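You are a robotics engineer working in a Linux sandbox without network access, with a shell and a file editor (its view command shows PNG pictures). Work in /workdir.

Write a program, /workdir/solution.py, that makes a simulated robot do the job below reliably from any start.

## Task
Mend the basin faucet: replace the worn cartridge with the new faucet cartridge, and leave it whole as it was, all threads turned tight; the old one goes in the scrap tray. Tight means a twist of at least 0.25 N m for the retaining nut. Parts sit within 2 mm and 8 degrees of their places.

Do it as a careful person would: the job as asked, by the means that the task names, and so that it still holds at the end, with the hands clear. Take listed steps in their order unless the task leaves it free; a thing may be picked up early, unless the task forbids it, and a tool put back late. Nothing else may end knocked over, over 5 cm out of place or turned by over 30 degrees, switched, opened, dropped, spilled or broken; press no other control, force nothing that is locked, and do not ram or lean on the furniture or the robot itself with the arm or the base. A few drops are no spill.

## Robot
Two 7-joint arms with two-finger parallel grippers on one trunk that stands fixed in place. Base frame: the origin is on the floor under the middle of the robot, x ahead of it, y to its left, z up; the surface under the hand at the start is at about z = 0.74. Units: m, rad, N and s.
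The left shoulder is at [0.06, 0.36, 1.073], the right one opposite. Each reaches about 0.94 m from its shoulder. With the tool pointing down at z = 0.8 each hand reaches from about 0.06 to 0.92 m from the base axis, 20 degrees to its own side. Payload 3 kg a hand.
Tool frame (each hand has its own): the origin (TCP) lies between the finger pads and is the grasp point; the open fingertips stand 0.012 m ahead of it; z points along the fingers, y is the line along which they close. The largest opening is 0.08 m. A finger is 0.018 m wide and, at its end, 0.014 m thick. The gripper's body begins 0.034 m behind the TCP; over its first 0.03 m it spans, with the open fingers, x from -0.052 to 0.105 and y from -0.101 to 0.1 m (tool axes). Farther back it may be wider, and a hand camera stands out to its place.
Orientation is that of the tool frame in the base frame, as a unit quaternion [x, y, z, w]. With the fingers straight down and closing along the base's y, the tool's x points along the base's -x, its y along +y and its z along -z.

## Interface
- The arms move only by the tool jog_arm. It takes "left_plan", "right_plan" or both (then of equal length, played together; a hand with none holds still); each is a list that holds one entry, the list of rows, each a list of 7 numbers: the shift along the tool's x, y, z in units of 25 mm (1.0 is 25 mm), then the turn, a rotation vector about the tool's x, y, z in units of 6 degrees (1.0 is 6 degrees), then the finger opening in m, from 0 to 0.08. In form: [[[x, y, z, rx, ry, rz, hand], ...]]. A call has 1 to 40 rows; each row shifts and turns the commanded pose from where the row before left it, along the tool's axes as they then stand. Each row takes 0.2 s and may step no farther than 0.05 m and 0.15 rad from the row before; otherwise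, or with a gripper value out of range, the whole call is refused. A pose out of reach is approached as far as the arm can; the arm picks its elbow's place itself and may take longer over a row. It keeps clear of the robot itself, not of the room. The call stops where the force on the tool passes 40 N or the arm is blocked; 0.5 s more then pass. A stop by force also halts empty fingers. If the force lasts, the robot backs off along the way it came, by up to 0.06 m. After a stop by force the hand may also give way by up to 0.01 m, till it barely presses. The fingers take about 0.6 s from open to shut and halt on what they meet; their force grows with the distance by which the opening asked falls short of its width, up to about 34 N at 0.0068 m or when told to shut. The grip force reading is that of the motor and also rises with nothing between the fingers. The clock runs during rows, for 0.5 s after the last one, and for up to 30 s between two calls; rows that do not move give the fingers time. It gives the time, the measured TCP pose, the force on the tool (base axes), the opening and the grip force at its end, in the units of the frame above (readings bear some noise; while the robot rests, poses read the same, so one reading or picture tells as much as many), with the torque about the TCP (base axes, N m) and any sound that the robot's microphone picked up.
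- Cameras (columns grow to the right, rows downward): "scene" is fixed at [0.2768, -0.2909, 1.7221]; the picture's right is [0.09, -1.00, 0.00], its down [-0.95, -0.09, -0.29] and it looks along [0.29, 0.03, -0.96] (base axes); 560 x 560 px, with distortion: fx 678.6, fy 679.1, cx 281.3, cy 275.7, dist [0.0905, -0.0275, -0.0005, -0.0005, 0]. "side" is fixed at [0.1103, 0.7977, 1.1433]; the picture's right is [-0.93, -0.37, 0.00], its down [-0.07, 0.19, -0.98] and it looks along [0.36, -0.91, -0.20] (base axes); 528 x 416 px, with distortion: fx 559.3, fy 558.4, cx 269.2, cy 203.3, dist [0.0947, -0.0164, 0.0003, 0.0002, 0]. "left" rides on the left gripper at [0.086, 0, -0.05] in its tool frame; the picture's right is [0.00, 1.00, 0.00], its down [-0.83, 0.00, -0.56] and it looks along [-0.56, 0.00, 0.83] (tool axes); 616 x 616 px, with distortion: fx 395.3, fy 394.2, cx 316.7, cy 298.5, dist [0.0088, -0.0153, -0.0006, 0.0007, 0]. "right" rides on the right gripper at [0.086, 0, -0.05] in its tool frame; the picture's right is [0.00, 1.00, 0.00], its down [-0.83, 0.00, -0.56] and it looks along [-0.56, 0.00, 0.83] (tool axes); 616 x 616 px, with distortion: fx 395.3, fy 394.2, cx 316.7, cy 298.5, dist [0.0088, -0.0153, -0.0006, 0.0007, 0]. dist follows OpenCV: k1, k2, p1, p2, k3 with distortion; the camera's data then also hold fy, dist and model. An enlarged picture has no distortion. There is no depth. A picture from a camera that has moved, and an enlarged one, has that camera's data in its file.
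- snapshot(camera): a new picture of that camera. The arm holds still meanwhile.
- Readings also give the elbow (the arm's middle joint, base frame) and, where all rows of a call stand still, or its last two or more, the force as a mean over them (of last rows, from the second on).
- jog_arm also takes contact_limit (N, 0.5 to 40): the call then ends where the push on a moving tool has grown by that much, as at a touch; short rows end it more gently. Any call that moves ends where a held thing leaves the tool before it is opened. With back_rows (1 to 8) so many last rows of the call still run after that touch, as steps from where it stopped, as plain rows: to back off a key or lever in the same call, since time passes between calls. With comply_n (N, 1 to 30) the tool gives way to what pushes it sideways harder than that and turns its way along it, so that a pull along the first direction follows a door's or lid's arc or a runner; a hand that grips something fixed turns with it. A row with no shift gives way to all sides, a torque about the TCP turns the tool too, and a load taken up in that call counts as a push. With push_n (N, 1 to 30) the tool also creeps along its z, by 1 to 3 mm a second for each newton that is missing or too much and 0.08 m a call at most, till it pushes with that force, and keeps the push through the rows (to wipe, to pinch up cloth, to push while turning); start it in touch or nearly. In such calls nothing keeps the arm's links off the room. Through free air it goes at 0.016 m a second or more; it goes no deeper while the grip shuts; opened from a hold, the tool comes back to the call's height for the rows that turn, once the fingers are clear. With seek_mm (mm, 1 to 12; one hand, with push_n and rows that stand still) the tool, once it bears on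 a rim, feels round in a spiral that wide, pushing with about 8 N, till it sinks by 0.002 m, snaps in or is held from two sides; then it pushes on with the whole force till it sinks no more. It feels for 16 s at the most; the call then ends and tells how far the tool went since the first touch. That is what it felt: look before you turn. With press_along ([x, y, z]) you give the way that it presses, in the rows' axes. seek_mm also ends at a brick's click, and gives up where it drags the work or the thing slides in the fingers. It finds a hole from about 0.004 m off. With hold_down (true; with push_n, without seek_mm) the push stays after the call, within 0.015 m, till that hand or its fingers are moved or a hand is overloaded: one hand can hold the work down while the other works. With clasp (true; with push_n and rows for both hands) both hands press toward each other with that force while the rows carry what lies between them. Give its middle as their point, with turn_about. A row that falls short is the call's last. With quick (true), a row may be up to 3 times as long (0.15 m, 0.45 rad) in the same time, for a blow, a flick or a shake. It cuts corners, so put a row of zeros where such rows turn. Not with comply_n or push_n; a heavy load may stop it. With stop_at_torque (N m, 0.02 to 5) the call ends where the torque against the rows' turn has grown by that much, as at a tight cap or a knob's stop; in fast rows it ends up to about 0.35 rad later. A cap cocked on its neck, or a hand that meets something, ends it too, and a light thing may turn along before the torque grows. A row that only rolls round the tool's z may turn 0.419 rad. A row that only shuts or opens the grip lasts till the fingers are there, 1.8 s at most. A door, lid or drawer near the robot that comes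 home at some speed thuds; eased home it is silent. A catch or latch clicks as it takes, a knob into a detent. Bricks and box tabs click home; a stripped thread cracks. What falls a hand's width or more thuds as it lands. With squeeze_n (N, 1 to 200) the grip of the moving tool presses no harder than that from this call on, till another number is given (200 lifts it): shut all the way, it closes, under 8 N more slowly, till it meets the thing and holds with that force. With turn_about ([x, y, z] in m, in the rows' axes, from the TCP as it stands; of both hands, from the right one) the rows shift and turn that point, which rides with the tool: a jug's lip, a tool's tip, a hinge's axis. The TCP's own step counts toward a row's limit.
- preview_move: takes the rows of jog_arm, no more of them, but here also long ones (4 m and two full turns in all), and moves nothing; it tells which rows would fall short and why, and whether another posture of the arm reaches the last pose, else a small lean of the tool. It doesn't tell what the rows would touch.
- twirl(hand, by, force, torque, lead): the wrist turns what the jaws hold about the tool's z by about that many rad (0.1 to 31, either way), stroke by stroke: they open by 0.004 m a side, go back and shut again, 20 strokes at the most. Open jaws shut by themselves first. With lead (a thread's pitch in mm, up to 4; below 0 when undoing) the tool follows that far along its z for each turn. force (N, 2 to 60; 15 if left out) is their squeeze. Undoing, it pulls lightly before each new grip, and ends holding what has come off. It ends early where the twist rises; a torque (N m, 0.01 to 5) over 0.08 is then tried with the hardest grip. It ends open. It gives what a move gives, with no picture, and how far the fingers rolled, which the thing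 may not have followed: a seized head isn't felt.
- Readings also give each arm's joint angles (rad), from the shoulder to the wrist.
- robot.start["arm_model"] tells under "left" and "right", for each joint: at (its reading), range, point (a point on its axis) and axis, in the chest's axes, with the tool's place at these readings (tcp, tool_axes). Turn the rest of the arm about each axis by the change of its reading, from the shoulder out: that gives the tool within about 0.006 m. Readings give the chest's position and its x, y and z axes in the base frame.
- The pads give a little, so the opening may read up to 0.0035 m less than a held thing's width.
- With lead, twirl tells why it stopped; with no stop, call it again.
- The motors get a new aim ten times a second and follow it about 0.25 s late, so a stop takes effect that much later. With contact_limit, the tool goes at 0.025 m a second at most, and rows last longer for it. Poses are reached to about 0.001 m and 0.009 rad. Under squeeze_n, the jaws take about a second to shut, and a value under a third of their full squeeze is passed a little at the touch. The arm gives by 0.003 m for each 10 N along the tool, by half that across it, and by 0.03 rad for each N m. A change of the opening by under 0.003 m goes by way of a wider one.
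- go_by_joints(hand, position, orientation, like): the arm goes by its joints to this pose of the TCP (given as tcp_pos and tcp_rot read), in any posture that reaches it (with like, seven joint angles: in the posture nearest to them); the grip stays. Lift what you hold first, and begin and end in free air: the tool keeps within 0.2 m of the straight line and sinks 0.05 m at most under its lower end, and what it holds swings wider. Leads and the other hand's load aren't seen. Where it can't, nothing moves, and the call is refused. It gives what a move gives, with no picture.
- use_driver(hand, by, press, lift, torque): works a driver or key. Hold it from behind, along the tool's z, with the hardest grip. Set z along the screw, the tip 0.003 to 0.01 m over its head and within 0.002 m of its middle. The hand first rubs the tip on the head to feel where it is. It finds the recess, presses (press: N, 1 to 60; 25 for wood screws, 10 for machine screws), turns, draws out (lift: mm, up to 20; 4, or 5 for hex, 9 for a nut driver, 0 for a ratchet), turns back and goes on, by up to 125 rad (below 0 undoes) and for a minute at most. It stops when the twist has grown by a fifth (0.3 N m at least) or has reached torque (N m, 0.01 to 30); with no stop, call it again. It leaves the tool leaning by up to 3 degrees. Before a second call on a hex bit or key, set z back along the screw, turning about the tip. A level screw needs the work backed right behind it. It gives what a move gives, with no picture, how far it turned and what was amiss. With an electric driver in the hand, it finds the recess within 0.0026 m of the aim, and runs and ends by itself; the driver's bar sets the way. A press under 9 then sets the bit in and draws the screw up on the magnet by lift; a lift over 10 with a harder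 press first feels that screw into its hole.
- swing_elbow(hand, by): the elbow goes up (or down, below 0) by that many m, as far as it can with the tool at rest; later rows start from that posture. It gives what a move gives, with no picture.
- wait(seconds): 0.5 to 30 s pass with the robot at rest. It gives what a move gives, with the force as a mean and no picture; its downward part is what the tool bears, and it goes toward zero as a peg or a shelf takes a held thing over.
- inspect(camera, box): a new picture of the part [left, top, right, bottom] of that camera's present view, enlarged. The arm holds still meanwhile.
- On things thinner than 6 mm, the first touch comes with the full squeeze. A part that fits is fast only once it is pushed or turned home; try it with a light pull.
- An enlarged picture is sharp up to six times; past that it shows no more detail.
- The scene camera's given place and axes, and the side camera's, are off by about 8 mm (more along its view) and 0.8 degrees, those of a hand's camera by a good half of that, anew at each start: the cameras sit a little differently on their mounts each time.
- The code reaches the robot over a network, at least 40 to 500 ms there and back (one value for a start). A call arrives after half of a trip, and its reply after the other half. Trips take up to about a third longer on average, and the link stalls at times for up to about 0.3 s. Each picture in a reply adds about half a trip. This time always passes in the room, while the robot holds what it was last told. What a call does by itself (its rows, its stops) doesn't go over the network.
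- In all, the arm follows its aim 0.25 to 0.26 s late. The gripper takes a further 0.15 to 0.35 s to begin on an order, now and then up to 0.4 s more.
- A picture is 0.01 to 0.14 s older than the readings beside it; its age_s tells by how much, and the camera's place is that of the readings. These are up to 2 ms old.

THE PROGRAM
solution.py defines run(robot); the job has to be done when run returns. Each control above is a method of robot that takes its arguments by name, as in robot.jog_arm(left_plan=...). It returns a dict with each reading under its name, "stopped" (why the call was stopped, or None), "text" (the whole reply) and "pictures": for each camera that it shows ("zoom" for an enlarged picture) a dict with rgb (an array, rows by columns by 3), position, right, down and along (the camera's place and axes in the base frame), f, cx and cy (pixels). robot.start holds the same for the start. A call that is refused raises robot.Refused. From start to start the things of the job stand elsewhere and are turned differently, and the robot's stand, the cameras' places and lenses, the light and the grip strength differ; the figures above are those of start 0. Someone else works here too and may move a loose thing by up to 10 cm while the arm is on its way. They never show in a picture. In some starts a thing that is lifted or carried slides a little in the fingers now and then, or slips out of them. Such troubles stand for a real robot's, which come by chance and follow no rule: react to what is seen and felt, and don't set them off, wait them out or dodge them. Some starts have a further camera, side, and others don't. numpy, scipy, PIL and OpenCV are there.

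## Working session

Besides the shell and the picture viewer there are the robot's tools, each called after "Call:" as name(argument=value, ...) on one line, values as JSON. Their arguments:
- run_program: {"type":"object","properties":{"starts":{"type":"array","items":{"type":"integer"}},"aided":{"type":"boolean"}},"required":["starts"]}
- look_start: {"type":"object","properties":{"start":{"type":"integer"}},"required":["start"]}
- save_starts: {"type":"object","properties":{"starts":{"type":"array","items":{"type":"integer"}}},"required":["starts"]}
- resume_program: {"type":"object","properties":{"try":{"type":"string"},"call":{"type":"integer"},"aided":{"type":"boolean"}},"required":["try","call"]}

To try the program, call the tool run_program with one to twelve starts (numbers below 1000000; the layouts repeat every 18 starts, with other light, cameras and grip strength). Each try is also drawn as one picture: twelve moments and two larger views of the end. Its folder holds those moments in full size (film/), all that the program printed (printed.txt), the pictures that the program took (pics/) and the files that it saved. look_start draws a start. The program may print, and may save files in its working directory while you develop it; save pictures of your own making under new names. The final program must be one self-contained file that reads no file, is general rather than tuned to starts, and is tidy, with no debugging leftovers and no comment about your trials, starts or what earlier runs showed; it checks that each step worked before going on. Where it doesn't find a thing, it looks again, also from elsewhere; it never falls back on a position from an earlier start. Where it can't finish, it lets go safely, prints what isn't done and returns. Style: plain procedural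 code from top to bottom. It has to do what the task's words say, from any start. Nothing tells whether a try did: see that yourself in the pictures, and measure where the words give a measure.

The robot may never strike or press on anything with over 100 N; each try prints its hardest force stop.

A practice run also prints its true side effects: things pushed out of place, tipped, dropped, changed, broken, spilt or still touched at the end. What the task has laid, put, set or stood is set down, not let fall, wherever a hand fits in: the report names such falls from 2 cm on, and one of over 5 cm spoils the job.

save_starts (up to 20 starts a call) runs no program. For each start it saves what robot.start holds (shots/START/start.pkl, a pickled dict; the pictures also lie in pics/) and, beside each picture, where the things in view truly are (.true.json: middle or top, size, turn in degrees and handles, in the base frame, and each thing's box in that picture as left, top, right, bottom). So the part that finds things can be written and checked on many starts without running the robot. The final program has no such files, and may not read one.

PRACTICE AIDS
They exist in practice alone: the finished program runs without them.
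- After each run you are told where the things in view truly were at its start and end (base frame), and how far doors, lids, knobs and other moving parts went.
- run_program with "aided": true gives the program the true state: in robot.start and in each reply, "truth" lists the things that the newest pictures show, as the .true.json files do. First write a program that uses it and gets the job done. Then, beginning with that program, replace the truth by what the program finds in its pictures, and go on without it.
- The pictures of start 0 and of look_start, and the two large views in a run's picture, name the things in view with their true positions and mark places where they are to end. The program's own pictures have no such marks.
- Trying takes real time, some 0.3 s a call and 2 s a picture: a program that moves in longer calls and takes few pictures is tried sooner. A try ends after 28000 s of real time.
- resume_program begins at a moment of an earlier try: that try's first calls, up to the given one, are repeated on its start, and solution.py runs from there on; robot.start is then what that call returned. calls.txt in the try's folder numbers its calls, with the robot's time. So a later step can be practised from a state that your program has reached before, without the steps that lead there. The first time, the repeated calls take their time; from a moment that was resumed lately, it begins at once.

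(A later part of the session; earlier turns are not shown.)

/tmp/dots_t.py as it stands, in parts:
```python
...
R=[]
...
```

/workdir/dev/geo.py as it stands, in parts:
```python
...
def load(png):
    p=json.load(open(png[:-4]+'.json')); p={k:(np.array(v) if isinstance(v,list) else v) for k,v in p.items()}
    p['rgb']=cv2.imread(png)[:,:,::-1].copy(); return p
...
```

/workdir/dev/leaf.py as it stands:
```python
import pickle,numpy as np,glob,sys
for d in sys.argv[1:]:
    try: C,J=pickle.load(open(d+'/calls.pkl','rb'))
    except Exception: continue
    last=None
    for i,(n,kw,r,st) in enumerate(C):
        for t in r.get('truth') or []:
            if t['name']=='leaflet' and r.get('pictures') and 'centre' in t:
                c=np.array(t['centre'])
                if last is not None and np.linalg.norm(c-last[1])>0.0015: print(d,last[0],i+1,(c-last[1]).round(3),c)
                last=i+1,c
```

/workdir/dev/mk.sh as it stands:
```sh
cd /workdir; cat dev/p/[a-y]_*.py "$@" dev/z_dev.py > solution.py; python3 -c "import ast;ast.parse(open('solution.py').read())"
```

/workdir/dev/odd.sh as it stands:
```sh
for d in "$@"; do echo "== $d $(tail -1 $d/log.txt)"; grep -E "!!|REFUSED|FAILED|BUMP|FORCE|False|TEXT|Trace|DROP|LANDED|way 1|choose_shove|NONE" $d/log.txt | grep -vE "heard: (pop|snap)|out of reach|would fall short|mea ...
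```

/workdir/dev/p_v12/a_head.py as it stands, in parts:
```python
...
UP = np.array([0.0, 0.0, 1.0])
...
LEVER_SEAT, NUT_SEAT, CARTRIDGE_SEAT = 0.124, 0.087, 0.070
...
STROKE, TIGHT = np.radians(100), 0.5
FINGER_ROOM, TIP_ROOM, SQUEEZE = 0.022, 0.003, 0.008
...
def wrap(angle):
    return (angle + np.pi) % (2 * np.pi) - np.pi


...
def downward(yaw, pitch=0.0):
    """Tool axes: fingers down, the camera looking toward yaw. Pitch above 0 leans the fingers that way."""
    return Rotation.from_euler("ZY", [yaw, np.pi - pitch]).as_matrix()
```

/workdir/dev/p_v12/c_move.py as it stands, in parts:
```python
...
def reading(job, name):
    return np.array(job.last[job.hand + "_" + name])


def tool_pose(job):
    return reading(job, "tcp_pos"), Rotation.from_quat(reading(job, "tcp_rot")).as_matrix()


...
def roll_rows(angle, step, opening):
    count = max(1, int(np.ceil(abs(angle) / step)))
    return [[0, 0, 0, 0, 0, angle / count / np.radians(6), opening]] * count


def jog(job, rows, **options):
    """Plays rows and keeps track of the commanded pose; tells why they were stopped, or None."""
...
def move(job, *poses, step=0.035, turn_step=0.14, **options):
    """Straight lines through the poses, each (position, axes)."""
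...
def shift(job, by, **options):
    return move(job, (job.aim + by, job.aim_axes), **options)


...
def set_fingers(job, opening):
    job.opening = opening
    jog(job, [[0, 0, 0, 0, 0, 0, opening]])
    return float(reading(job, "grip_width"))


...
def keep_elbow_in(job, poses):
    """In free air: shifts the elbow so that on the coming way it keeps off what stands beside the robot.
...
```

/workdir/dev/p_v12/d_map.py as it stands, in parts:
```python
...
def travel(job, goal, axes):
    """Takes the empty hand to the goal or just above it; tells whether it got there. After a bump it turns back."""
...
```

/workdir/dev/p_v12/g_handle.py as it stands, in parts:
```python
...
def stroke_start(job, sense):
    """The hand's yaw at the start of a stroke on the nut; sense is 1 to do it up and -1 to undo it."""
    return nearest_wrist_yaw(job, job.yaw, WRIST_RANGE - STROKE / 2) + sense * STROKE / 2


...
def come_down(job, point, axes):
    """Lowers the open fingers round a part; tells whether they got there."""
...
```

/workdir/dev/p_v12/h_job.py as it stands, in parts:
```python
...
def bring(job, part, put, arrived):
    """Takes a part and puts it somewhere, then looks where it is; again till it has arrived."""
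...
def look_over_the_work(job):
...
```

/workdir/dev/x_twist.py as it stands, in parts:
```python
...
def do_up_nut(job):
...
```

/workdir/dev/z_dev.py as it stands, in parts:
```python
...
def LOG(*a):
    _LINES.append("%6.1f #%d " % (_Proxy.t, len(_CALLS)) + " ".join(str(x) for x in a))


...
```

Call:
run_program(starts=[411,421,422,423,424,425,426,433], aided=true)

```text
start 411: the program ran to its end; ended at 547 s after 275 calls; force stops 0; side effects: none; picture: runs/068_start411/film.png
truly, at the start (base frame, m): faucet cartridge middle [0.542, -0.157, 0.773], turned -107.0 degrees; retaining nut middle [0.64, -0.32, 0.839], turned -90.0 degrees; faucet lever middle [0.609, -0.32, 0.88], turned -90.0 degrees; worn cartridge middle [0.638, -0.32, 0.843], turned -90.0 degrees; scrap tray top [0.675, -0.13, 0.744], turned -87.0 degrees; number zero tile middle [0.525, 0.017, 0.789], turned -90.0 degrees; number three tile middle [0.525, 0.058, 0.789], turned -90.0 degrees; number nine tile middle [0.525, 0.099, 0.789], turned -90.0 degrees; measuring jug middle [0.22, -0.773, 1.02], turned 180.0 degrees; number one tile middle [0.525, 0.14, 0.789], turned -90.0 degrees; number six tile middle [0.525, 0.181, 0.789], turned -90.0 degrees; number zero tile middle [0.525, 0.222, 0.789], turned -90.0 degrees; tile holder middle [0.525, 0.14, 0.754], turned -90.0 degrees; oak number board middle [0.65, 0.14, 0.757], turned -90.0 degrees; number eight tile middle [0.525, 0.263, 0.789], turned -90.0 degrees; tape dispenser middle [0.25, -0.773, 1.408], turned -180.0 degrees
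truly, at the end (base frame, m): faucet cartridge middle [0.638, -0.32, 0.843], turned -89.0 degrees; retaining nut middle [0.64, -0.32, 0.839], turned -80.0 degrees; faucet lever middle [0.609, -0.32, 0.88], turned -90.0 degrees; worn cartridge middle [0.674, -0.129, 0.777], turned -85.0 degrees; scrap tray top [0.675, -0.13, 0.744], turned -87.0 degrees; leaflet middle [0.858, -0.193, 0.873], turned -90.0 degrees; scrap tray middle [0.675, -0.13, 0.757], turned -87.0 degrees; number six tile middle [0.525, 0.181, 0.789], turned -90.0 degrees; number one tile middle [0.525, 0.14, 0.789], turned -90.0 degrees; number zero tile middle [0.525, 0.222, 0.789], turned -90.0 degrees; number nine tile middle [0.525, 0.099, 0.789], turned -90.0 degrees; number eight tile middle [0.525, 0.263, 0.789], turned -90.0 degrees; number zero tile middle [0.525, 0.017, 0.789], turned -90.0 degrees; number three tile middle [0.525, 0.058, 0.789], turned -90.0 degrees; tile holder middle [0.525, 0.14, 0.754], turned -90.0 degrees

start 421: the program ran to its end; ended at 566 s after 274 calls; force stops 0; side effects: none; picture: runs/068_start421/film.png
truly, at the start (base frame, m): faucet cartridge middle [0.72, -0.043, 0.773], turned 144.0 degrees; retaining nut middle [0.74, -0.32, 0.839], turned -90.0 degrees; faucet lever middle [0.709, -0.32, 0.88], turned -90.0 degrees; worn cartridge middle [0.738, -0.32, 0.843], turned -90.0 degrees; scrap tray top [0.607, -0.226, 0.744], turned 84.0 degrees; measuring jug middle [0.32, -0.773, 1.02], turned 180.0 degrees; number zero tile middle [0.625, 0.017, 0.789], turned -90.0 degrees; number three tile middle [0.625, 0.058, 0.789], turned -90.0 degrees; number nine tile middle [0.625, 0.099, 0.789], turned -90.0 degrees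; number one tile middle [0.625, 0.14, 0.789], turned -90.0 degrees; number six tile middle [0.625, 0.181, 0.789], turned -90.0 degrees; number zero tile middle [0.625, 0.222, 0.789], turned -90.0 degrees; tile holder middle [0.625, 0.14, 0.754], turned -90.0 degrees; scrap tray middle [0.607, -0.226, 0.757], turned 84.0 degrees; number eight tile middle [0.625, 0.263, 0.789], turned -90.0 degrees
truly, at the end (base frame, m): faucet cartridge middle [0.739, -0.32, 0.843], turned -90.0 degrees; retaining nut middle [0.74, -0.32, 0.839], turned -75.0 degrees; faucet lever middle [0.709, -0.32, 0.88], turned -90.0 degrees; worn cartridge middle [0.607, -0.226, 0.777], turned -94.0 degrees; scrap tray top [0.607, -0.226, 0.744], turned 84.0 degrees; leaflet middle [0.944, -0.338, 0.873], turned -81.0 degrees; scrap tray middle [0.607, -0.226, 0.757], turned 84.0 degrees; number zero tile middle [0.625, 0.017, 0.789], turned -90.0 degrees

start 422: the program ran to its end; ended at 498 s after 267 calls; force stops 0; side effects: none; picture: runs/068_start422/film.png
truly, at the start (base frame, m): faucet cartridge middle [0.426, -0.355, 0.773], turned 138.0 degrees; retaining nut middle [0.59, -0.32, 0.839], turned -90.0 degrees; faucet lever middle [0.559, -0.32, 0.88], turned -90.0 degrees; worn cartridge middle [0.588, -0.32, 0.843], turned -90.0 degrees; scrap tray top [0.625, -0.13, 0.744], turned -87.0 degrees; number zero tile middle [0.475, 0.017, 0.789], turned -90.0 degrees; number three tile middle [0.475, 0.058, 0.789], turned -90.0 degrees; number nine tile middle [0.475, 0.099, 0.789], turned -90.0 degrees; scrap tray middle [0.625, -0.13, 0.757], turned -87.0 degrees; number one tile middle [0.475, 0.14, 0.789], turned -90.0 degrees; oak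 number board middle [0.6, 0.14, 0.757], turned -90.0 degrees; number six tile middle [0.475, 0.181, 0.789], turned -90.0 degrees; tile holder middle [0.475, 0.14, 0.754], turned -90.0 degrees
truly, at the end (base frame, m): faucet cartridge middle [0.589, -0.32, 0.843], turned -90.0 degrees; retaining nut middle [0.59, -0.32, 0.839], turned -64.0 degrees; faucet lever middle [0.559, -0.32, 0.88], turned -90.0 degrees; worn cartridge middle [0.626, -0.13, 0.777], turned -95.0 degrees; scrap tray top [0.625, -0.13, 0.744], turned -87.0 degrees; leaflet middle [0.818, -0.351, 0.873], turned -94.0 degrees; scrap tray middle [0.625, -0.13, 0.757], turned -87.0 degrees; number one tile middle [0.475, 0.14, 0.789], turned -90.0 degrees; number six tile middle [0.475, 0.181, 0.789], turned -90.0 degrees; number nine tile middle [0.475, 0.099, 0.789], turned -90.0 degrees; number three tile middle [0.475, 0.058, 0.789], turned -90.0 degrees; number zero tile middle [0.475, 0.017, 0.789], turned -90.0 degrees; tile holder middle [0.475, 0.14, 0.754], turned -90.0 degrees

start 423: the program ran to its end; ended at 554 s after 292 calls; force stops 0; side effects: none; picture: runs/068_start423/film.png
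truly, at the start (base frame, m): faucet cartridge middle [0.43, -0.19, 0.773], turned -34.0 degrees; retaining nut middle [0.54, -0.32, 0.839], turned -90.0 degrees; faucet lever middle [0.509, -0.32, 0.88], turned -90.0 degrees; scrap tray top [0.575, -0.13, 0.744], turned -87.0 degrees; number zero tile middle [0.425, 0.017, 0.789], turned -90.0 degrees; number three tile middle [0.425, 0.058, 0.789], turned -90.0 degrees; scrap tray middle [0.575, -0.13, 0.757], turned -87.0 degrees; number nine tile middle [0.425, 0.099, 0.789], turned -90.0 degrees; oak number board middle [0.55, 0.14, 0.757], turned -90.0 degrees; number one tile middle [0.425, 0.14, 0.789], turned -90.0 degrees; number six tile middle [0.425, 0.181, 0.789], turned -90.0 degrees; tile holder middle [0.425, 0.14, 0.754], turned -90.0 degrees; number zero tile middle [0.425, 0.222, 0.789], turned -90.0 degrees; number eight tile middle [0.425, 0.263, 0.789], turned -90.0 degrees
truly, at the end (base frame, m): faucet cartridge middle [0.538, -0.321, 0.843], turned -90.0 degrees; retaining nut middle [0.54, -0.32, 0.839], turned -89.0 degrees; faucet lever middle [0.509, -0.32, 0.88], turned -90.0 degrees; worn cartridge middle [0.572, -0.13, 0.777], turned -92.0 degrees; scrap tray top [0.575, -0.13, 0.744], turned -87.0 degrees; leaflet middle [0.764, -0.386, 0.873], turned -87.0 degrees; scrap tray middle [0.575, -0.13, 0.757], turned -87.0 degrees; number one tile middle [0.425, 0.14, 0.789], turned -90.0 degrees; number six tile middle [0.425, 0.181, 0.789], turned -90.0 degrees; number nine tile middle [0.425, 0.099, 0.789], turned -90.0 degrees; number zero tile middle [0.425, 0.222, 0.789], turned -90.0 degrees; number three tile middle [0.425, 0.058, 0.789], turned -90.0 degrees; number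 eight tile middle [0.425, 0.263, 0.789], turned -90.0 degrees; number zero tile middle [0.425, 0.017, 0.789], turned -90.0 degrees; tile holder middle [0.425, 0.14, 0.754], turned -90.0 degrees

start 424: the program ran to its end; ended at 547 s after 283 calls; force stops 0; side effects: none; picture: runs/068_start424/film.png
truly, at the start (base frame, m): faucet cartridge middle [0.383, -0.191, 0.773], turned 162.0 degrees; retaining nut middle [0.54, -0.32, 0.839], turned -90.0 degrees; faucet lever middle [0.509, -0.32, 0.88], turned -90.0 degrees; worn cartridge middle [0.538, -0.32, 0.843], turned -90.0 degrees; scrap tray top [0.534, -0.123, 0.744], turned 48.0 degrees; number zero tile middle [0.425, 0.017, 0.789], turned -90.0 degrees; number three tile middle [0.425, 0.058, 0.789], turned -90.0 degrees; number nine tile middle [0.425, 0.099, 0.789], turned -90.0 degrees; oak number board middle [0.55, 0.14, 0.757], turned -90.0 degrees; number one tile middle [0.425, 0.14, 0.789], turned -90.0 degrees; scrap tray middle [0.534, -0.123, 0.757], turned 48.0 degrees; number six tile middle [0.425, 0.181, 0.789], turned -90.0 degrees; tile holder middle [0.425, 0.14, 0.754], turned -90.0 degrees; measuring jug middle [0.12, -0.773, 1.02], turned 180.0 degrees; number zero tile middle [0.425, 0.222, 0.789], turned -90.0 degrees
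truly, at the end (base frame, m): faucet cartridge middle [0.538, -0.32, 0.843], turned -90.0 degrees; retaining nut middle [0.54, -0.32, 0.839], turned 130.0 degrees; faucet lever middle [0.509, -0.32, 0.88], turned -90.0 degrees; worn cartridge middle [0.534, -0.123, 0.777], turned -94.0 degrees; scrap tray top [0.534, -0.123, 0.744], turned 48.0 degrees; leaflet middle [0.777, -0.431, 0.873], turned -91.0 degrees; scrap tray middle [0.534, -0.123, 0.757], turned 48.0 degrees; number six tile middle [0.425, 0.181, 0.789], turned -90.0 degrees; number one tile middle [0.425, 0.14, 0.789], turned -90.0 degrees; number zero tile middle [0.425, 0.222, 0.789], turned -90.0 degrees; number nine tile middle [0.425, 0.099, 0.789], turned -90.0 degrees; number three tile middle [0.425, 0.058, 0.789], turned -90.0 degrees; number zero tile middle [0.425, 0.017, 0.789], turned -90.0 degrees; tile holder middle [0.425, 0.14, 0.754], turned -90.0 degrees

start 425: the program ran to its end; ended at 541 s after 268 calls; force stops 0; side effects: none; picture: runs/068_start425/film.png
truly, at the start (base frame, m): faucet cartridge middle [0.496, -0.187, 0.773], turned -179.0 degrees; retaining nut middle [0.64, -0.32, 0.839], turned -90.0 degrees; faucet lever middle [0.609, -0.32, 0.88], turned -90.0 degrees; worn cartridge middle [0.638, -0.32, 0.843], turned -90.0 degrees; scrap tray top [0.675, -0.13, 0.744], turned -87.0 degrees; number zero tile middle [0.525, 0.017, 0.789], turned -90.0 degrees; number three tile middle [0.525, 0.058, 0.789], turned -90.0 degrees; number nine tile middle [0.525, 0.099, 0.789], turned -90.0 degrees; number one tile middle [0.525, 0.14, 0.789], turned -90.0 degrees; number six tile middle [0.525, 0.181, 0.789], turned -90.0 degrees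; oak number board middle [0.65, 0.14, 0.757], turned -90.0 degrees; tile holder middle [0.525, 0.14, 0.754], turned -90.0 degrees; scrap tray middle [0.675, -0.13, 0.757], turned -87.0 degrees; number zero tile middle [0.525, 0.222, 0.789], turned -90.0 degrees; measuring jug middle [0.22, -0.773, 1.02], turned 180.0 degrees
truly, at the end (base frame, m): faucet cartridge middle [0.638, -0.32, 0.843], turned -90.0 degrees; retaining nut middle [0.64, -0.32, 0.839], turned -93.0 degrees; faucet lever middle [0.609, -0.32, 0.88], turned -90.0 degrees; worn cartridge middle [0.674, -0.129, 0.777], turned -94.0 degrees; scrap tray top [0.675, -0.13, 0.744], turned -87.0 degrees; leaflet middle [0.88, -0.367, 0.873], turned -94.0 degrees; scrap tray middle [0.675, -0.13, 0.757], turned -87.0 degrees; number six tile middle [0.525, 0.181, 0.789], turned -90.0 degrees; number zero tile middle [0.525, 0.222, 0.789], turned -90.0 degrees; number one tile middle [0.525, 0.14, 0.789], turned -90.0 degrees; number nine tile middle [0.525, 0.099, 0.789], turned -90.0 degrees; number zero tile middle [0.525, 0.017, 0.789], turned -90.0 degrees; number three tile middle [0.525, 0.058, 0.789], turned -90.0 degrees; tile holder middle [0.525, 0.14, 0.754], turned -90.0 degrees

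start 426: the program ran to its end; ended at 647 s after 308 calls; force stops 0; side effects: none; picture: runs/068_start426/film.png
truly, at the start (base frame, m): faucet cartridge middle [0.424, -0.241, 0.773], turned -109.0 degrees; retaining nut middle [0.54, -0.32, 0.839], turned -90.0 degrees; faucet lever middle [0.509, -0.32, 0.88], turned -90.0 degrees; worn cartridge middle [0.538, -0.32, 0.843], turned -90.0 degrees; scrap tray top [0.477, -0.097, 0.744], turned 10.0 degrees; number zero tile middle [0.425, 0.017, 0.789], turned -90.0 degrees; number three tile middle [0.425, 0.058, 0.789], turned -90.0 degrees; scrap tray middle [0.477, -0.097, 0.757], turned 10.0 degrees; number nine tile middle [0.425, 0.099, 0.789], turned -90.0 degrees; number one tile middle [0.425, 0.14, 0.789], turned -90.0 degrees; number six tile middle [0.425, 0.181, 0.789], turned -90.0 degrees; oak number board middle [0.55, 0.14, 0.757], turned -90.0 degrees; tile holder middle [0.425, 0.14, 0.754], turned -90.0 degrees; measuring jug middle [0.12, -0.773, 1.02], turned 180.0 degrees
truly, at the end (base frame, m): faucet cartridge middle [0.539, -0.32, 0.843], turned -90.0 degrees; retaining nut middle [0.54, -0.32, 0.839], turned -59.0 degrees; faucet lever middle [0.509, -0.32, 0.88], turned -90.0 degrees; worn cartridge middle [0.477, -0.097, 0.777], turned -87.0 degrees; scrap tray top [0.477, -0.097, 0.744], turned 10.0 degrees; leaflet middle [0.764, -0.368, 0.873], turned -88.0 degrees; scrap tray middle [0.477, -0.097, 0.757], turned 10.0 degrees; number one tile middle [0.425, 0.14, 0.789], turned -90.0 degrees; number nine tile middle [0.425, 0.099, 0.789], turned -90.0 degrees; number six tile middle [0.425, 0.181, 0.789], turned -90.0 degrees; number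 three tile middle [0.425, 0.058, 0.789], turned -90.0 degrees; number zero tile middle [0.425, 0.017, 0.789], turned -90.0 degrees; tile holder middle [0.425, 0.14, 0.754], turned -90.0 degrees

start 433: the program ran to its end; ended at 651 s after 319 calls; force stops 1, the hardest at 40 N; side effects: none; picture: runs/068_start433/film.png
truly, at the start (base frame, m): faucet cartridge middle [0.685, 0.191, 0.773], turned 175.0 degrees; retaining nut middle [0.749, 0.297, 0.839], turned -45.0 degrees; faucet lever middle [0.728, 0.275, 0.88], turned -45.0 degrees; worn cartridge middle [0.748, 0.296, 0.843], turned -45.0 degrees; scrap tray top [0.64, 0.456, 0.744], turned -42.0 degrees; number zero tile middle [0.43, 0.454, 0.789], turned -45.0 degrees; number three tile middle [0.401, 0.483, 0.789], turned -45.0 degrees; number nine tile middle [0.372, 0.512, 0.789], turned -45.0 degrees; number one tile middle [0.343, 0.541, 0.789], turned -45.0 degrees; oak number board middle [0.431, 0.629, 0.757], turned -45.0 degrees; tile holder middle [0.343, 0.541, 0.754], turned -45.0 degrees; scrap tray middle [0.64, 0.456, 0.757], turned -42.0 degrees; measuring jug middle [0.773, -0.32, 1.02], turned -135.0 degrees
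truly, at the end (base frame, m): faucet cartridge middle [0.748, 0.296, 0.843], turned -45.0 degrees; retaining nut middle [0.749, 0.297, 0.839], turned 47.0 degrees; faucet lever middle [0.727, 0.275, 0.88], turned -45.0 degrees; worn cartridge middle [0.639, 0.456, 0.777], turned -44.0 degrees; scrap tray top [0.64, 0.456, 0.744], turned -42.0 degrees; leaflet middle [0.931, 0.457, 0.873], turned -44.0 degrees; scrap tray middle [0.64, 0.456, 0.757], turned -42.0 degrees; number zero tile middle [0.43, 0.454, 0.789], turned -45.0 degrees
```

```bash
cd /workdir; sh dev/odd.sh runs/068_*; python dev/leaf.py runs/068_*; grep -hE "TWIST|stroke" runs/068_*/log.txt | cut -c1-200; cp dev/locked_066.py solution.py
```

```text
== runs/068_start411  546.8 #275 END
#105 !! glide Slipped()
== runs/068_start421  565.8 #274 END
== runs/068_start422  498.1 #267 END
== runs/068_start423  554.4 #292 END
== runs/068_start424  547.0 #283 END
#160 !! glide Slipped()
#160 !! lower_into_place Slipped()
== runs/068_start425  541.4 #268 END
== runs/068_start426  647.1 #308 END
#54 measure_lever FAILED
== runs/068_start433  651.0 #319 END
#99 !! lift Slipped()
#154 grip yaw 85 pitch 17 way 1 cost 1.47
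#156 check_place False new at [120.8 30.7 0. ] y-140 t0 ERR [45.7 31.9 0. ] y-7.9 truetilt 0
#156 take_loose FAILED
#171 !! glide Slipped()
#171 !! lower_into_place Slipped()
#258 FORCE stopped in row 1 (left hand): the force on the tool passed its limit at 40 N (th
 445.3 #206 stroke 3  the torque grew by the amount
 449.7 #209 stroke 2  the torque grew by the amount
 477.2 #230 TWIST [-79.0] -0.0:-0.21 0.2:-0.51 0.6:-0.13 1.1:-0.61 1.5:-0.20 2.0:-0.27 2.4:-0.51 2.6:-0.39 3.0:-0.53 3.5:-0.11 4.0:-0.23 4.5:-0.58 [-80.0]
 456.1 #204 stroke 98 : the torque grew by the amoun
 462.1 #208 stroke 1  the torque grew by the amount
 490.4 #229 TWIST [-73.0] -0.0:-0.42 0.3:0.15 0.5:-0.07 1.1:-0.65 1.5:0.19 1.7:-0.58 2.4:-0.00 2.6:-0.60 3.0:-0.62 3.5:0.15 3.9:-0.32 4.3:-0.51 [-75.0]
 402.4 #197 stroke 97 : the torque grew by the amoun
 408.6 #201 stroke 9  the torque grew by the amount
 434.2 #222 TWIST [-64.0] 0.3:-0.01 0.5:0.20 1.1:-0.17 1.4:0.13 1.7:-0.13 2.0:0.16 2.4:-0.08 2.8:0.05 3.2:-0.14 3.7:0.23 4.2:-0.04 4.7:0.31 [-64.0]
 455.1 #223 stroke 99 : the torque grew by the amoun
 460.0 #226 stroke 5  the torque grew by the amount
 486.3 #247 TWIST [-89.0] 0.3:0.10 0.5:0.06 1.1:-0.05 1.5:0.17 1.6:0.22 2.3:0.04 2.7:0.25 3.0:0.29 3.5:0.13 3.8:0.22 4.0:-0.14 4.0:-0.15 [-89.0]
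 447.4 #212 stroke 99 : the torque grew by the amoun
 452.2 #215 stroke 1  the torque grew by the amount
 478.4 #236 TWIST [131.0] -0.2:-0.39 0.1:-0.48 0.5:-0.48 1.0:-0.13 1.4:-0.14 1.9:-0.29 2.4:-0.29 2.5:-0.20 2.9:-0.31 3.4:-0.34 3.9:-0.54 4.4:-0.47 [130.0]
 435.7 #198 stroke 96 : the torque grew by the amoun
 441.1 #201 stroke 9  the torque grew by the amount
 469.3 #222 TWIST [-94.0] 0.3:0.18 0.5:0.22 1.1:-0.17 1.5:0.22 1.8:0.11 2.1:0.32 2.5:-0.06 2.8:-0.07 3.2:0.17 3.9:0.25 4.3:-0.06 4.8:0.36 [-93.0]
 479.3 #209 stroke 99 : the torque grew by the amoun
 484.8 #212 stroke 2  the torque grew by the amount
 515.9 #233 TWIST [-59.0] 0.0:0.27 0.5:-0.01 0.7:0.25 1.3:0.06 1.3:-0.14 1.7:-0.23 2.0:-0.23 2.6:0.23 3.0:0.09 3.4:-0.27 3.6:-0.25 4.0:0.17 [-59.0]
 228.7 #114 stroke 3 the torque grew by the amount 
 539.2 #249 stroke 97  the torque grew by the amount
 544.4 #252 stroke 2 the torque grew by the amount 
 573.7 #273 TWIST [48.0] 0.5:0.26 1.1:0.25 1.4:0.17 1.5:0.10 1.5:0.11 1.7:-0.16 1.9:-0.29 2.0:-0.41 2.4:-0.56 2.5:-0.60 2.8:-0.64 3.2:-0.77 [47.0]
```

```bash
cd /workdir; grep -l twirl dev/*.py runs/*/solution.py | tr '\n' ' '; echo; grep -il -E "twist|twirl" runs/*/printed.txt | tr '\n' ' '; echo; for f in $(grep -il -E "twist|twirl" runs/*/printed.txt | head -6); do echo == $f; grep -iE "twist|twirl|rolled" $f | cut -c1-260 | head -8; done; grep -n "twirl" dev/*.py | cut -c1-200; cat dev/x_nut.py | head -40
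```

```text
dev/e2.py dev/x_nut.py runs/003_start0/solution.py runs/016_start2/solution.py 
runs/003_start0/printed.txt 
== runs/003_start0/printed.txt
fingers rolled: -3.211
    twirled faucet lever [0.571, -0.47, 0.756] -90.0 0 [0.74, 0.771]
    twirled retaining nut [0.64, -0.32, 0.84] 108.0 0 [0.827, 0.852]
    twirled worn cartridge [0.638, -0.32, 0.843] -90.0 0 [0.81, 0.876]
    twirled faucet cartridge [0.546, -0.277, 0.773] -152.0 0 [0.74, 0.806]
dev/e2.py:36:    r=robot.twirl(hand='right',by=-12,force=30,torque=1.0,lead=-1.5); S.last=r; print(r['text'])
dev/e2.py:37:    p=T('twirled'); zoom('side',p,A+Z(0.87),50)
dev/x_nut.py:23:        job.last = robot.twirl(hand="right", by=by, force=30, torque=0.4, lead=1.5)


def run(robot):
    job = SimpleNamespace(robot=robot, last=robot.start, mount=np.zeros(6), table=0.74, held=None)
    make_things(job); JOB.append(job); use_hand(job, "right")
    A = np.array([0.64, -0.32, 0.74 + NUT_SEAT])
    def nut():
        return [t["yaw"] for t in robot.snapshot(camera=job.hand)["truth"] if t["name"] == "retaining nut"][0]
    def yaw(): return round(np.degrees(yaw_of(-tool_pose(job)[1][:, 0])), 1)
    job.opening = 0.07
    move(job, (A + UP * 0.018, downward(0)), step=0.01); settle(job, A + UP * 0.018, downward(0))
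    set_fingers(job, 0)
    for limit, step in ((0.1, 0.04), (0.15, 0.04), (0.2, 0.04), (0.25, 0.04), (0.3, 0.04), (0.4, 0.04), (0.5, 0.04), (0.7, 0.04), (0.3, 0.14), (0.4, 0.14), (0.6, 0.14), (0.9, 0.2), (1.5, 0.4)):
        n = nut()
        roll(job, np.radians(-70 - n), 0.1)
        set_fingers(job, 0.066); move(job, (A + UP * 0.018, downward(0.5)), turn_step=0.3); set_fingers(job, 0)
        y0, n0 = yaw(), nut()
        st = roll(job, -1.1, step, stop_at_torque=limit)
        LOG(limit, step, "hand", round(yaw() - y0, 1), "nut", n0, nut(), reading(job, "torque"), reading(job, "grip_width"), (st or "")[:50])
    set_fingers(job, 0.066); move(job, (A + UP * 0.018, downward(0.3)), turn_step=0.3); set_fingers(job, 0)
    roll(job, np.radians(-80 - nut()), 0.1); LOG(nut())
    for by in (0.8, 0.5):
        job.last = robot.twirl(hand="right", by=by, force=30, torque=0.4, lead=1.5)
        LOG(nut(), yaw(), [l for l in job.last["text"].split("\n") if not l.startswith(("left", "right", "chest"))])
```

```bash
cd /workdir; python - <<'E'
import pickle,glob,numpy as np
from scipy.spatial.transform import Rotation as R
for s in (422,425):
    C,J=pickle.load(open(f'/workdir/runs/068_start{s}/calls.pkl','rb'))
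    h=J['hand']; print('==',s)
    yaw=lambda r: np.degrees(np.arctan2(*(-R.from_quat(r[h+'_tcp_rot']).as_matrix()[[1,0],0])))
    for i,(n,k,r,_) in enumerate(C):
        if n=='jog_arm' and 0.05<r[h+'_grip_width']<0.056:
            print(i,'%.0f'%yaw(r),r[h+'_torque'],'op %.3f'%k[h+'_plan'][0][-1][6],'S' if r['stopped'] else '',end=' | ')
    print()
E
```

```text
== 422
58 50 [0.55, 0.41, 0.04] op 0.000  | 61 50 [0.25, 0.03, 0.02] op 0.000  | 64 50 [-0.21, -0.33, -0.09] op 0.000  | 67 50 [0.06, -0.24, -0.04] op 0.000  | 70 50 [-0.17, -0.18, -0.03] op 0.000  | 73 50 [0.03, 0.0, 0.04] op 0.000  | 76 50 [-0.01, 0.04, -0.02] op 0.000  | 79 50 [0.0, 0.03, 0.03] op 0.000  | 82 50 [-0.03, 0.02, -0.01] op 0.000  | 85 50 [0.02, 0.01, -0.04] op 0.000  | 86 50 [-0.01, 0.03, 0.03] op 0.000 S | 89 50 [-0.02, -0.01, 0.02] op 0.000  | 90 50 [0.03, 0.0, 0.02] op 0.000  | 91 50 [0.04, -0.03, -0.01] op 0.046  | 92 50 [0.0, 0.03, -0.03] op 0.046  | 95 71 [0.0, 0.04, 0.01] op 0.046  | 96 85 [-0.02, 0.0, 0.01] op 0.046  | 98 85 [-0.02, -0.01, 0.01] op 0.046 S | 157 62 [-0.03, -0.03, -0.02] op 0.046  | 159 62 [-0.01, 0.0, -0.01] op 0.046  | 160 57 [0.0, -0.02, 0.01] op 0.046  | 161 50 [-0.01, 0.01, 0.0] op 0.046  | 163 50 [-0.01, -0.02, -0.02] op 0.046  | 164 50 [-0.02, -0.02, 0.0] op 0.046  | 165 50 [0.05, 0.02, 0.01] op 0.046 S | 166 -50 [0.01, 0.05, -0.02] op 0.000  | 169 -50 [0.08, 0.01, 0.02] op 0.000  | 172 -50 [0.02, 0.02, -0.05] op 0.000  | 175 -50 [0.01, 0.0, -0.05] op 0.000  | 178 -50 [0.04, -0.3, 0.06] op 0.000  | 181 -50 [-0.14, -0.24, 0.03] op 0.000  | 184 -51 [-0.12, -0.28, -0.03] op 0.000  | 187 -50 [0.06, 0.23, 0.02] op 0.000  | 190 -50 [-0.03, -0.39, 0.06] op 0.000  | 193 -51 [0.31, -0.11, -0.02] op 0.000  | 196 -47 [-0.67, 0.28, -0.67] op 0.000 S | 200 41 [0.03, -0.31,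 -0.54] op 0.000 S | 206 50 [-0.55, -0.82, -0.15] op 0.000  | 207 50 [0.59, 0.73, 0.01] op 0.000  | 208 50 [-0.58, -0.71, -0.2] op 0.000  | 209 49 [0.44, 0.52, 0.17] op 0.000  | 210 49 [-0.43, -0.46, -0.13] op 0.000  | 211 49 [0.45, 0.55, 0.13] op 0.000  | 212 48 [-0.48, -0.46, -0.16] op 0.000  | 213 48 [0.42, 0.5, 0.08] op 0.000  | 214 48 [-0.4, -0.45, -0.05] op 0.000  | 215 47 [0.32, 0.4, 0.14] op 0.000  | 216 47 [-0.37, -0.4, -0.23] op 0.000  | 217 46 [0.37, 0.55, 0.04] op 0.000  | 218 46 [-0.43, -0.47, -0.31] op 0.000  | 
== 425
59 50 [-0.01, -0.08, 0.07] op 0.000  | 62 51 [-0.03, -0.06, 0.03] op 0.000  | 65 50 [-0.08, -0.3, -0.06] op 0.000  | 68 50 [-0.46, -0.4, -0.03] op 0.000  | 71 50 [0.2, -0.19, -0.06] op 0.000  | 74 50 [-0.06, 0.0, -0.04] op 0.000  | 77 50 [-0.01, -0.03, 0.01] op 0.000  | 80 50 [0.01, -0.01, 0.07] op 0.000  | 83 50 [-0.01, -0.04, 0.06] op 0.000  | 86 50 [0.0, -0.03, 0.03] op 0.000  | 87 50 [0.01, 0.04, 0.05] op 0.000 S | 90 50 [0.02, -0.01, 0.02] op 0.000  | 91 50 [0.02, 0.02, 0.02] op 0.000  | 92 50 [0.01, 0.0, -0.01] op 0.046  | 93 50 [0.01, 0.01, -0.02] op 0.046  | 95 -19 [0.02, 0.03, -0.02] op 0.046  | 96 -54 [-0.05, -0.02, -0.01] op 0.046  | 98 -54 [0.03, -0.03, 0.02] op 0.046 S | 159 -51 [0.02, 0.0, -0.01] op 0.046  | 161 -51 [-0.01, 0.02, -0.01] op 0.046  | 162 50 [0.02, 0.05, -0.01] op 0.046  | 164 50 [0.04, -0.01, 0.0] op 0.046  | 165 50 [0.04, 0.0, -0.04] op 0.046  | 166 50 [-0.06, 0.0, 0.01] op 0.046 S | 167 -50 [-0.18, -0.21, 0.02] op 0.000  | 170 -50 [-0.02, 0.01, -0.01] op 0.000  | 173 -50 [0.0, 0.13, 0.04] op 0.000  | 176 -50 [-0.14, -0.19, 0.03] op 0.000  | 179 -50 [0.0, 0.03, 0.02] op 0.000  | 182 -50 [0.27, -0.09, 0.02] op 0.000  | 185 -50 [0.18, -0.56, -0.06] op 0.000  | 188 -50 [-0.29, 0.58, 0.01] op 0.000  | 191 -50 [0.53,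 -0.39, 0.06] op 0.000  | 194 -50 [0.34, -0.25, 0.04] op 0.000  | 197 -46 [0.77, -0.7, 0.03] op 0.000 S | 200 41 [0.1, 0.19, -0.82] op 0.000 S | 206 50 [-0.49, -0.68, -0.22] op 0.000  | 207 50 [-0.56, -0.8, -0.18] op 0.000  | 208 50 [-0.56, -0.86, -0.22] op 0.000  | 209 49 [0.42, 0.57, 0.17] op 0.000  | 210 49 [-0.3, -0.57, -0.22] op 0.000  | 211 49 [-0.21, -0.52, -0.11] op 0.000  | 212 48 [-0.35, -0.31, -0.32] op 0.000  | 213 48 [-0.42, -0.43, 0.06] op 0.000  | 214 48 [0.4, 0.56, 0.07] op 0.000  | 215 47 [-0.21, -0.41, -0.17] op 0.000  | 216 47 [-0.4, -0.42, -0.25] op 0.000  | 217 46 [0.32, 0.49, 0.06] op 0.000  | 218 46 [-0.34, -0.36, -0.36] op 0.000  | 
```

```bash
cd /workdir; cat runs/016_start2/log.txt | cut -c1-330; sed -n 1,40p runs/003_start0/printed.txt | grep -n -iE "torque|roll|stop" | head
```

```text
 101.8 #13 0.1 0.04 hand -21.6 nut -71.0 -92.0 [-0.13  0.14 -0.08] 0.0531 stopped in row 11 (right hand): the torque grew by
 113.1 #21 0.15 0.04 hand -27.8 nut -70.0 -98.0 [ 0.51 -0.13  0.03] 0.0534 stopped in row 13 (right hand): the torque grew by
 124.8 #29 0.2 0.04 hand -29.3 nut -70.0 -100.0 [ 0.59 -0.12  0.1 ] 0.0533 stopped in row 14 (right hand): the torque grew by
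 136.6 #37 0.25 0.04 hand -29.9 nut -70.0 -100.0 [-0.01 -0.12 -0.25] 0.0533 stopped in row 14 (right hand): the torque grew by
 148.8 #45 0.3 0.04 hand -31.0 nut -70.0 -101.0 [ 0.53 -0.08 -0.04] 0.0531 stopped in row 15 (right hand): the torque grew by
 161.3 #53 0.4 0.04 hand -32.6 nut -70.0 -103.0 [-0.5   0.07 -0.24] 0.0531 stopped in row 16 (right hand): the torque grew by
 172.4 #61 0.5 0.04 hand -31.3 nut -73.0 -105.0 [-0.46  0.13 -0.12] 0.0526 stopped in row 15 (right hand): the torque grew by
 185.3 #69 0.7 0.04 hand -35.4 nut -72.0 -108.0 [ 0.49 -0.12  0.35] 0.0531 stopped in row 17 (right hand): the torque grew by
 194.8 #77 0.3 0.14 hand -29.4 nut -74.0 -106.0 [-0.38  0.04 -0.45] 0.0523 stopped in row 5 (right hand): the torque grew by 
 204.4 #85 0.4 0.14 hand -36.6 nut -70.0 -109.0 [ 0.53 -0.15  0.1 ] 0.0528 stopped in row 6 (right hand): the torque grew by 
 213.9 #93 0.6 0.14 hand -35.7 nut -74.0 -111.0 [ 0.4  -0.06  0.11] 0.0522 stopped in row 6 (right hand): the torque grew by 
 223.0 #101 0.9 0.2 hand -41.2 nut -73.0 -113.0 [-0.11 -0.02 -0.22] 0.053 stopped in row 6 (right hand): the torque grew by 
 232.2 #109 1.5 0.4 hand -63.0 nut -82.0 -116.0 [0.   0.09 0.01] 0.0533 
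 240.6 #115 -116.0
 252.8 #117 -115.0 49.5 ['time_s: 252.8', 'fingers rolled: 0.017', 'strokes: 2', 'stopped: the twist at the wrist rose to the torque asked for']
 265.8 #119 -115.0 49.4 ['time_s: 265.8', 'fingers rolled: 0.017', 'strokes: 2', 'stopped: the twist at the wrist rose to the torque asked for']
 265.8 #119 END
1:above t 2.5 p [ 0.6392 -0.32    0.9471] yaw -0.0 z [-0.002 -0.002 -1.   ] F [0.4, -0.1, -0.4] T [-0.02, 0.0, 0.04] w 0.0797 gf 0.1 stop None
2:at t 4.3 p [ 0.642  -0.3199  0.8776] yaw -0.0 z [ 0.  0. -1.] F [-0.9, 0.3, 0.6] T [-0.01, -0.01, 0.03] w 0.0797 gf 0.0 stop None
3:at t 5.3 p [ 0.6403 -0.3201  0.8764] yaw -0.0 z [ 0.  0. -1.] F [0.3, 0.3, -0.6] T [-0.01, 0.03, 0.0] w 0.0797 gf 0.1 stop None
4:shut t 7.6 p [ 0.6402 -0.32    0.8764] yaw -0.0 z [ 0.  0. -1.] F [0.6, -0.4, -0.7] T [-0.02, 0.02, -0.02] w 0.0417 gf 33.5 stop None
10:left_torque: [-0.03, 0.0, -0.04]
19:right_torque: [-0.02, 0.02, -0.02]
27:pull t 9.1 p [ 0.6402 -0.32    0.8764] yaw -0.0 z [ 0.  0. -1.] F [4.7, 0.6, -5.2] T [-0.02, -0.01, -0.01] w 0.0417 gf 33.8 stop None
28:pull t 10.2 p [ 0.6393 -0.32    0.8814] yaw -0.0 z [ 0.002  0.    -1.   ] F [2.3, 0.4, -1.2] T [0.03, -0.07, 0.02] w 0.0417 gf 33.5 stop None
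29:pull t 11.2 p [ 0.6395 -0.3198  0.8835] yaw -0.0 z [ 0.002  0.    -1.   ] F [4.4, -1.0, -2.9] T [0.01, -0.07, 0.02] w 0.0417 gf 33.3 stop None
30:pull t 12.3 p [ 0.6386 -0.3197  0.8866] yaw -0.0 z [ 0.002  0.    -1.   ] F [1.5, -0.3, -0.9] T [-0.03, -0.05, 0.02] w 0.0417 gf 33.6 stop None
```

```bash
cd /workdir; cat > dev/x_curve.py <<'E'


def mend_faucet(job):
    look_over_the_work(job)
    bring(job, job.lever, park, is_parked)
    def true_yaw():
        r = job.robot.snapshot(camera=job.hand)
        return round(np.degrees(wrap(np.radians([t["yaw"] for t in r["truth"] if t["name"] == "retaining nut"][0] + 90) - job.yaw)))
    point = job.faucet.position + UP * (NUT_SEAT + job.nut.hold)
    def at(yaw):
        job.opening = job.nut.width + 0.014
        set_fingers(job, job.opening)
        move(job, (job.aim, downward(yaw)))
        come_down(job, point, downward(yaw))
    def loosen_to(target):
        left = np.radians(target - true_yaw())
        while left > 0.01:
            at(stroke_start(job, -1))
            jog(job, [[0] * 7] + roll_rows(-min(left, STROKE), 0.2, 0), squeeze_n=200)
            job.opening = 0
            left -= min(left, STROKE)
    job.opening = job.nut.width + FINGER_ROOM
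    travel(job, point + 0.03 * UP, downward(stroke_start(job, -1)))
    keep_elbow_in(job, [(point, downward(stroke_start(job, -1))), (point, downward(stroke_start(job, 1)))])
    for target in (184, 150):
        loosen_to(target)
        at(stroke_start(job, 1))
        y = true_yaw()
        do_up_nut(job)
        LOG("CURVE tightened from", y, "to", true_yaw())
    for squeeze in (12, 200):
        loosen_to(8)
        at(stroke_start(job, 1))
        jog(job, [[0] * 7], squeeze_n=squeeze)
        out = []
        for k in range(14):
            ts = []
            for _ in range(3):
                job.last = job.robot.jog_arm(**{job.hand + "_plan": [[[0, 0, 0, 0, 0, 0.85 / 6, 0]]]})
                ts.append(reading(job, "torque")[2])
            out.append("%d:%.0f~%.0f" % (true_yaw(), 100 * np.mean(ts), 50 * np.ptp(ts)))
        job.aim, job.aim_axes = tool_pose(job)
        LOG("CURVE", round(float(reading(job, "grip_force"))), *out)
    set_fingers(job, 0.075)
    shift(job, 0.03 * UP)
E
sh dev/mk.sh dev/x_curve.py
```

```text
(no output)
```

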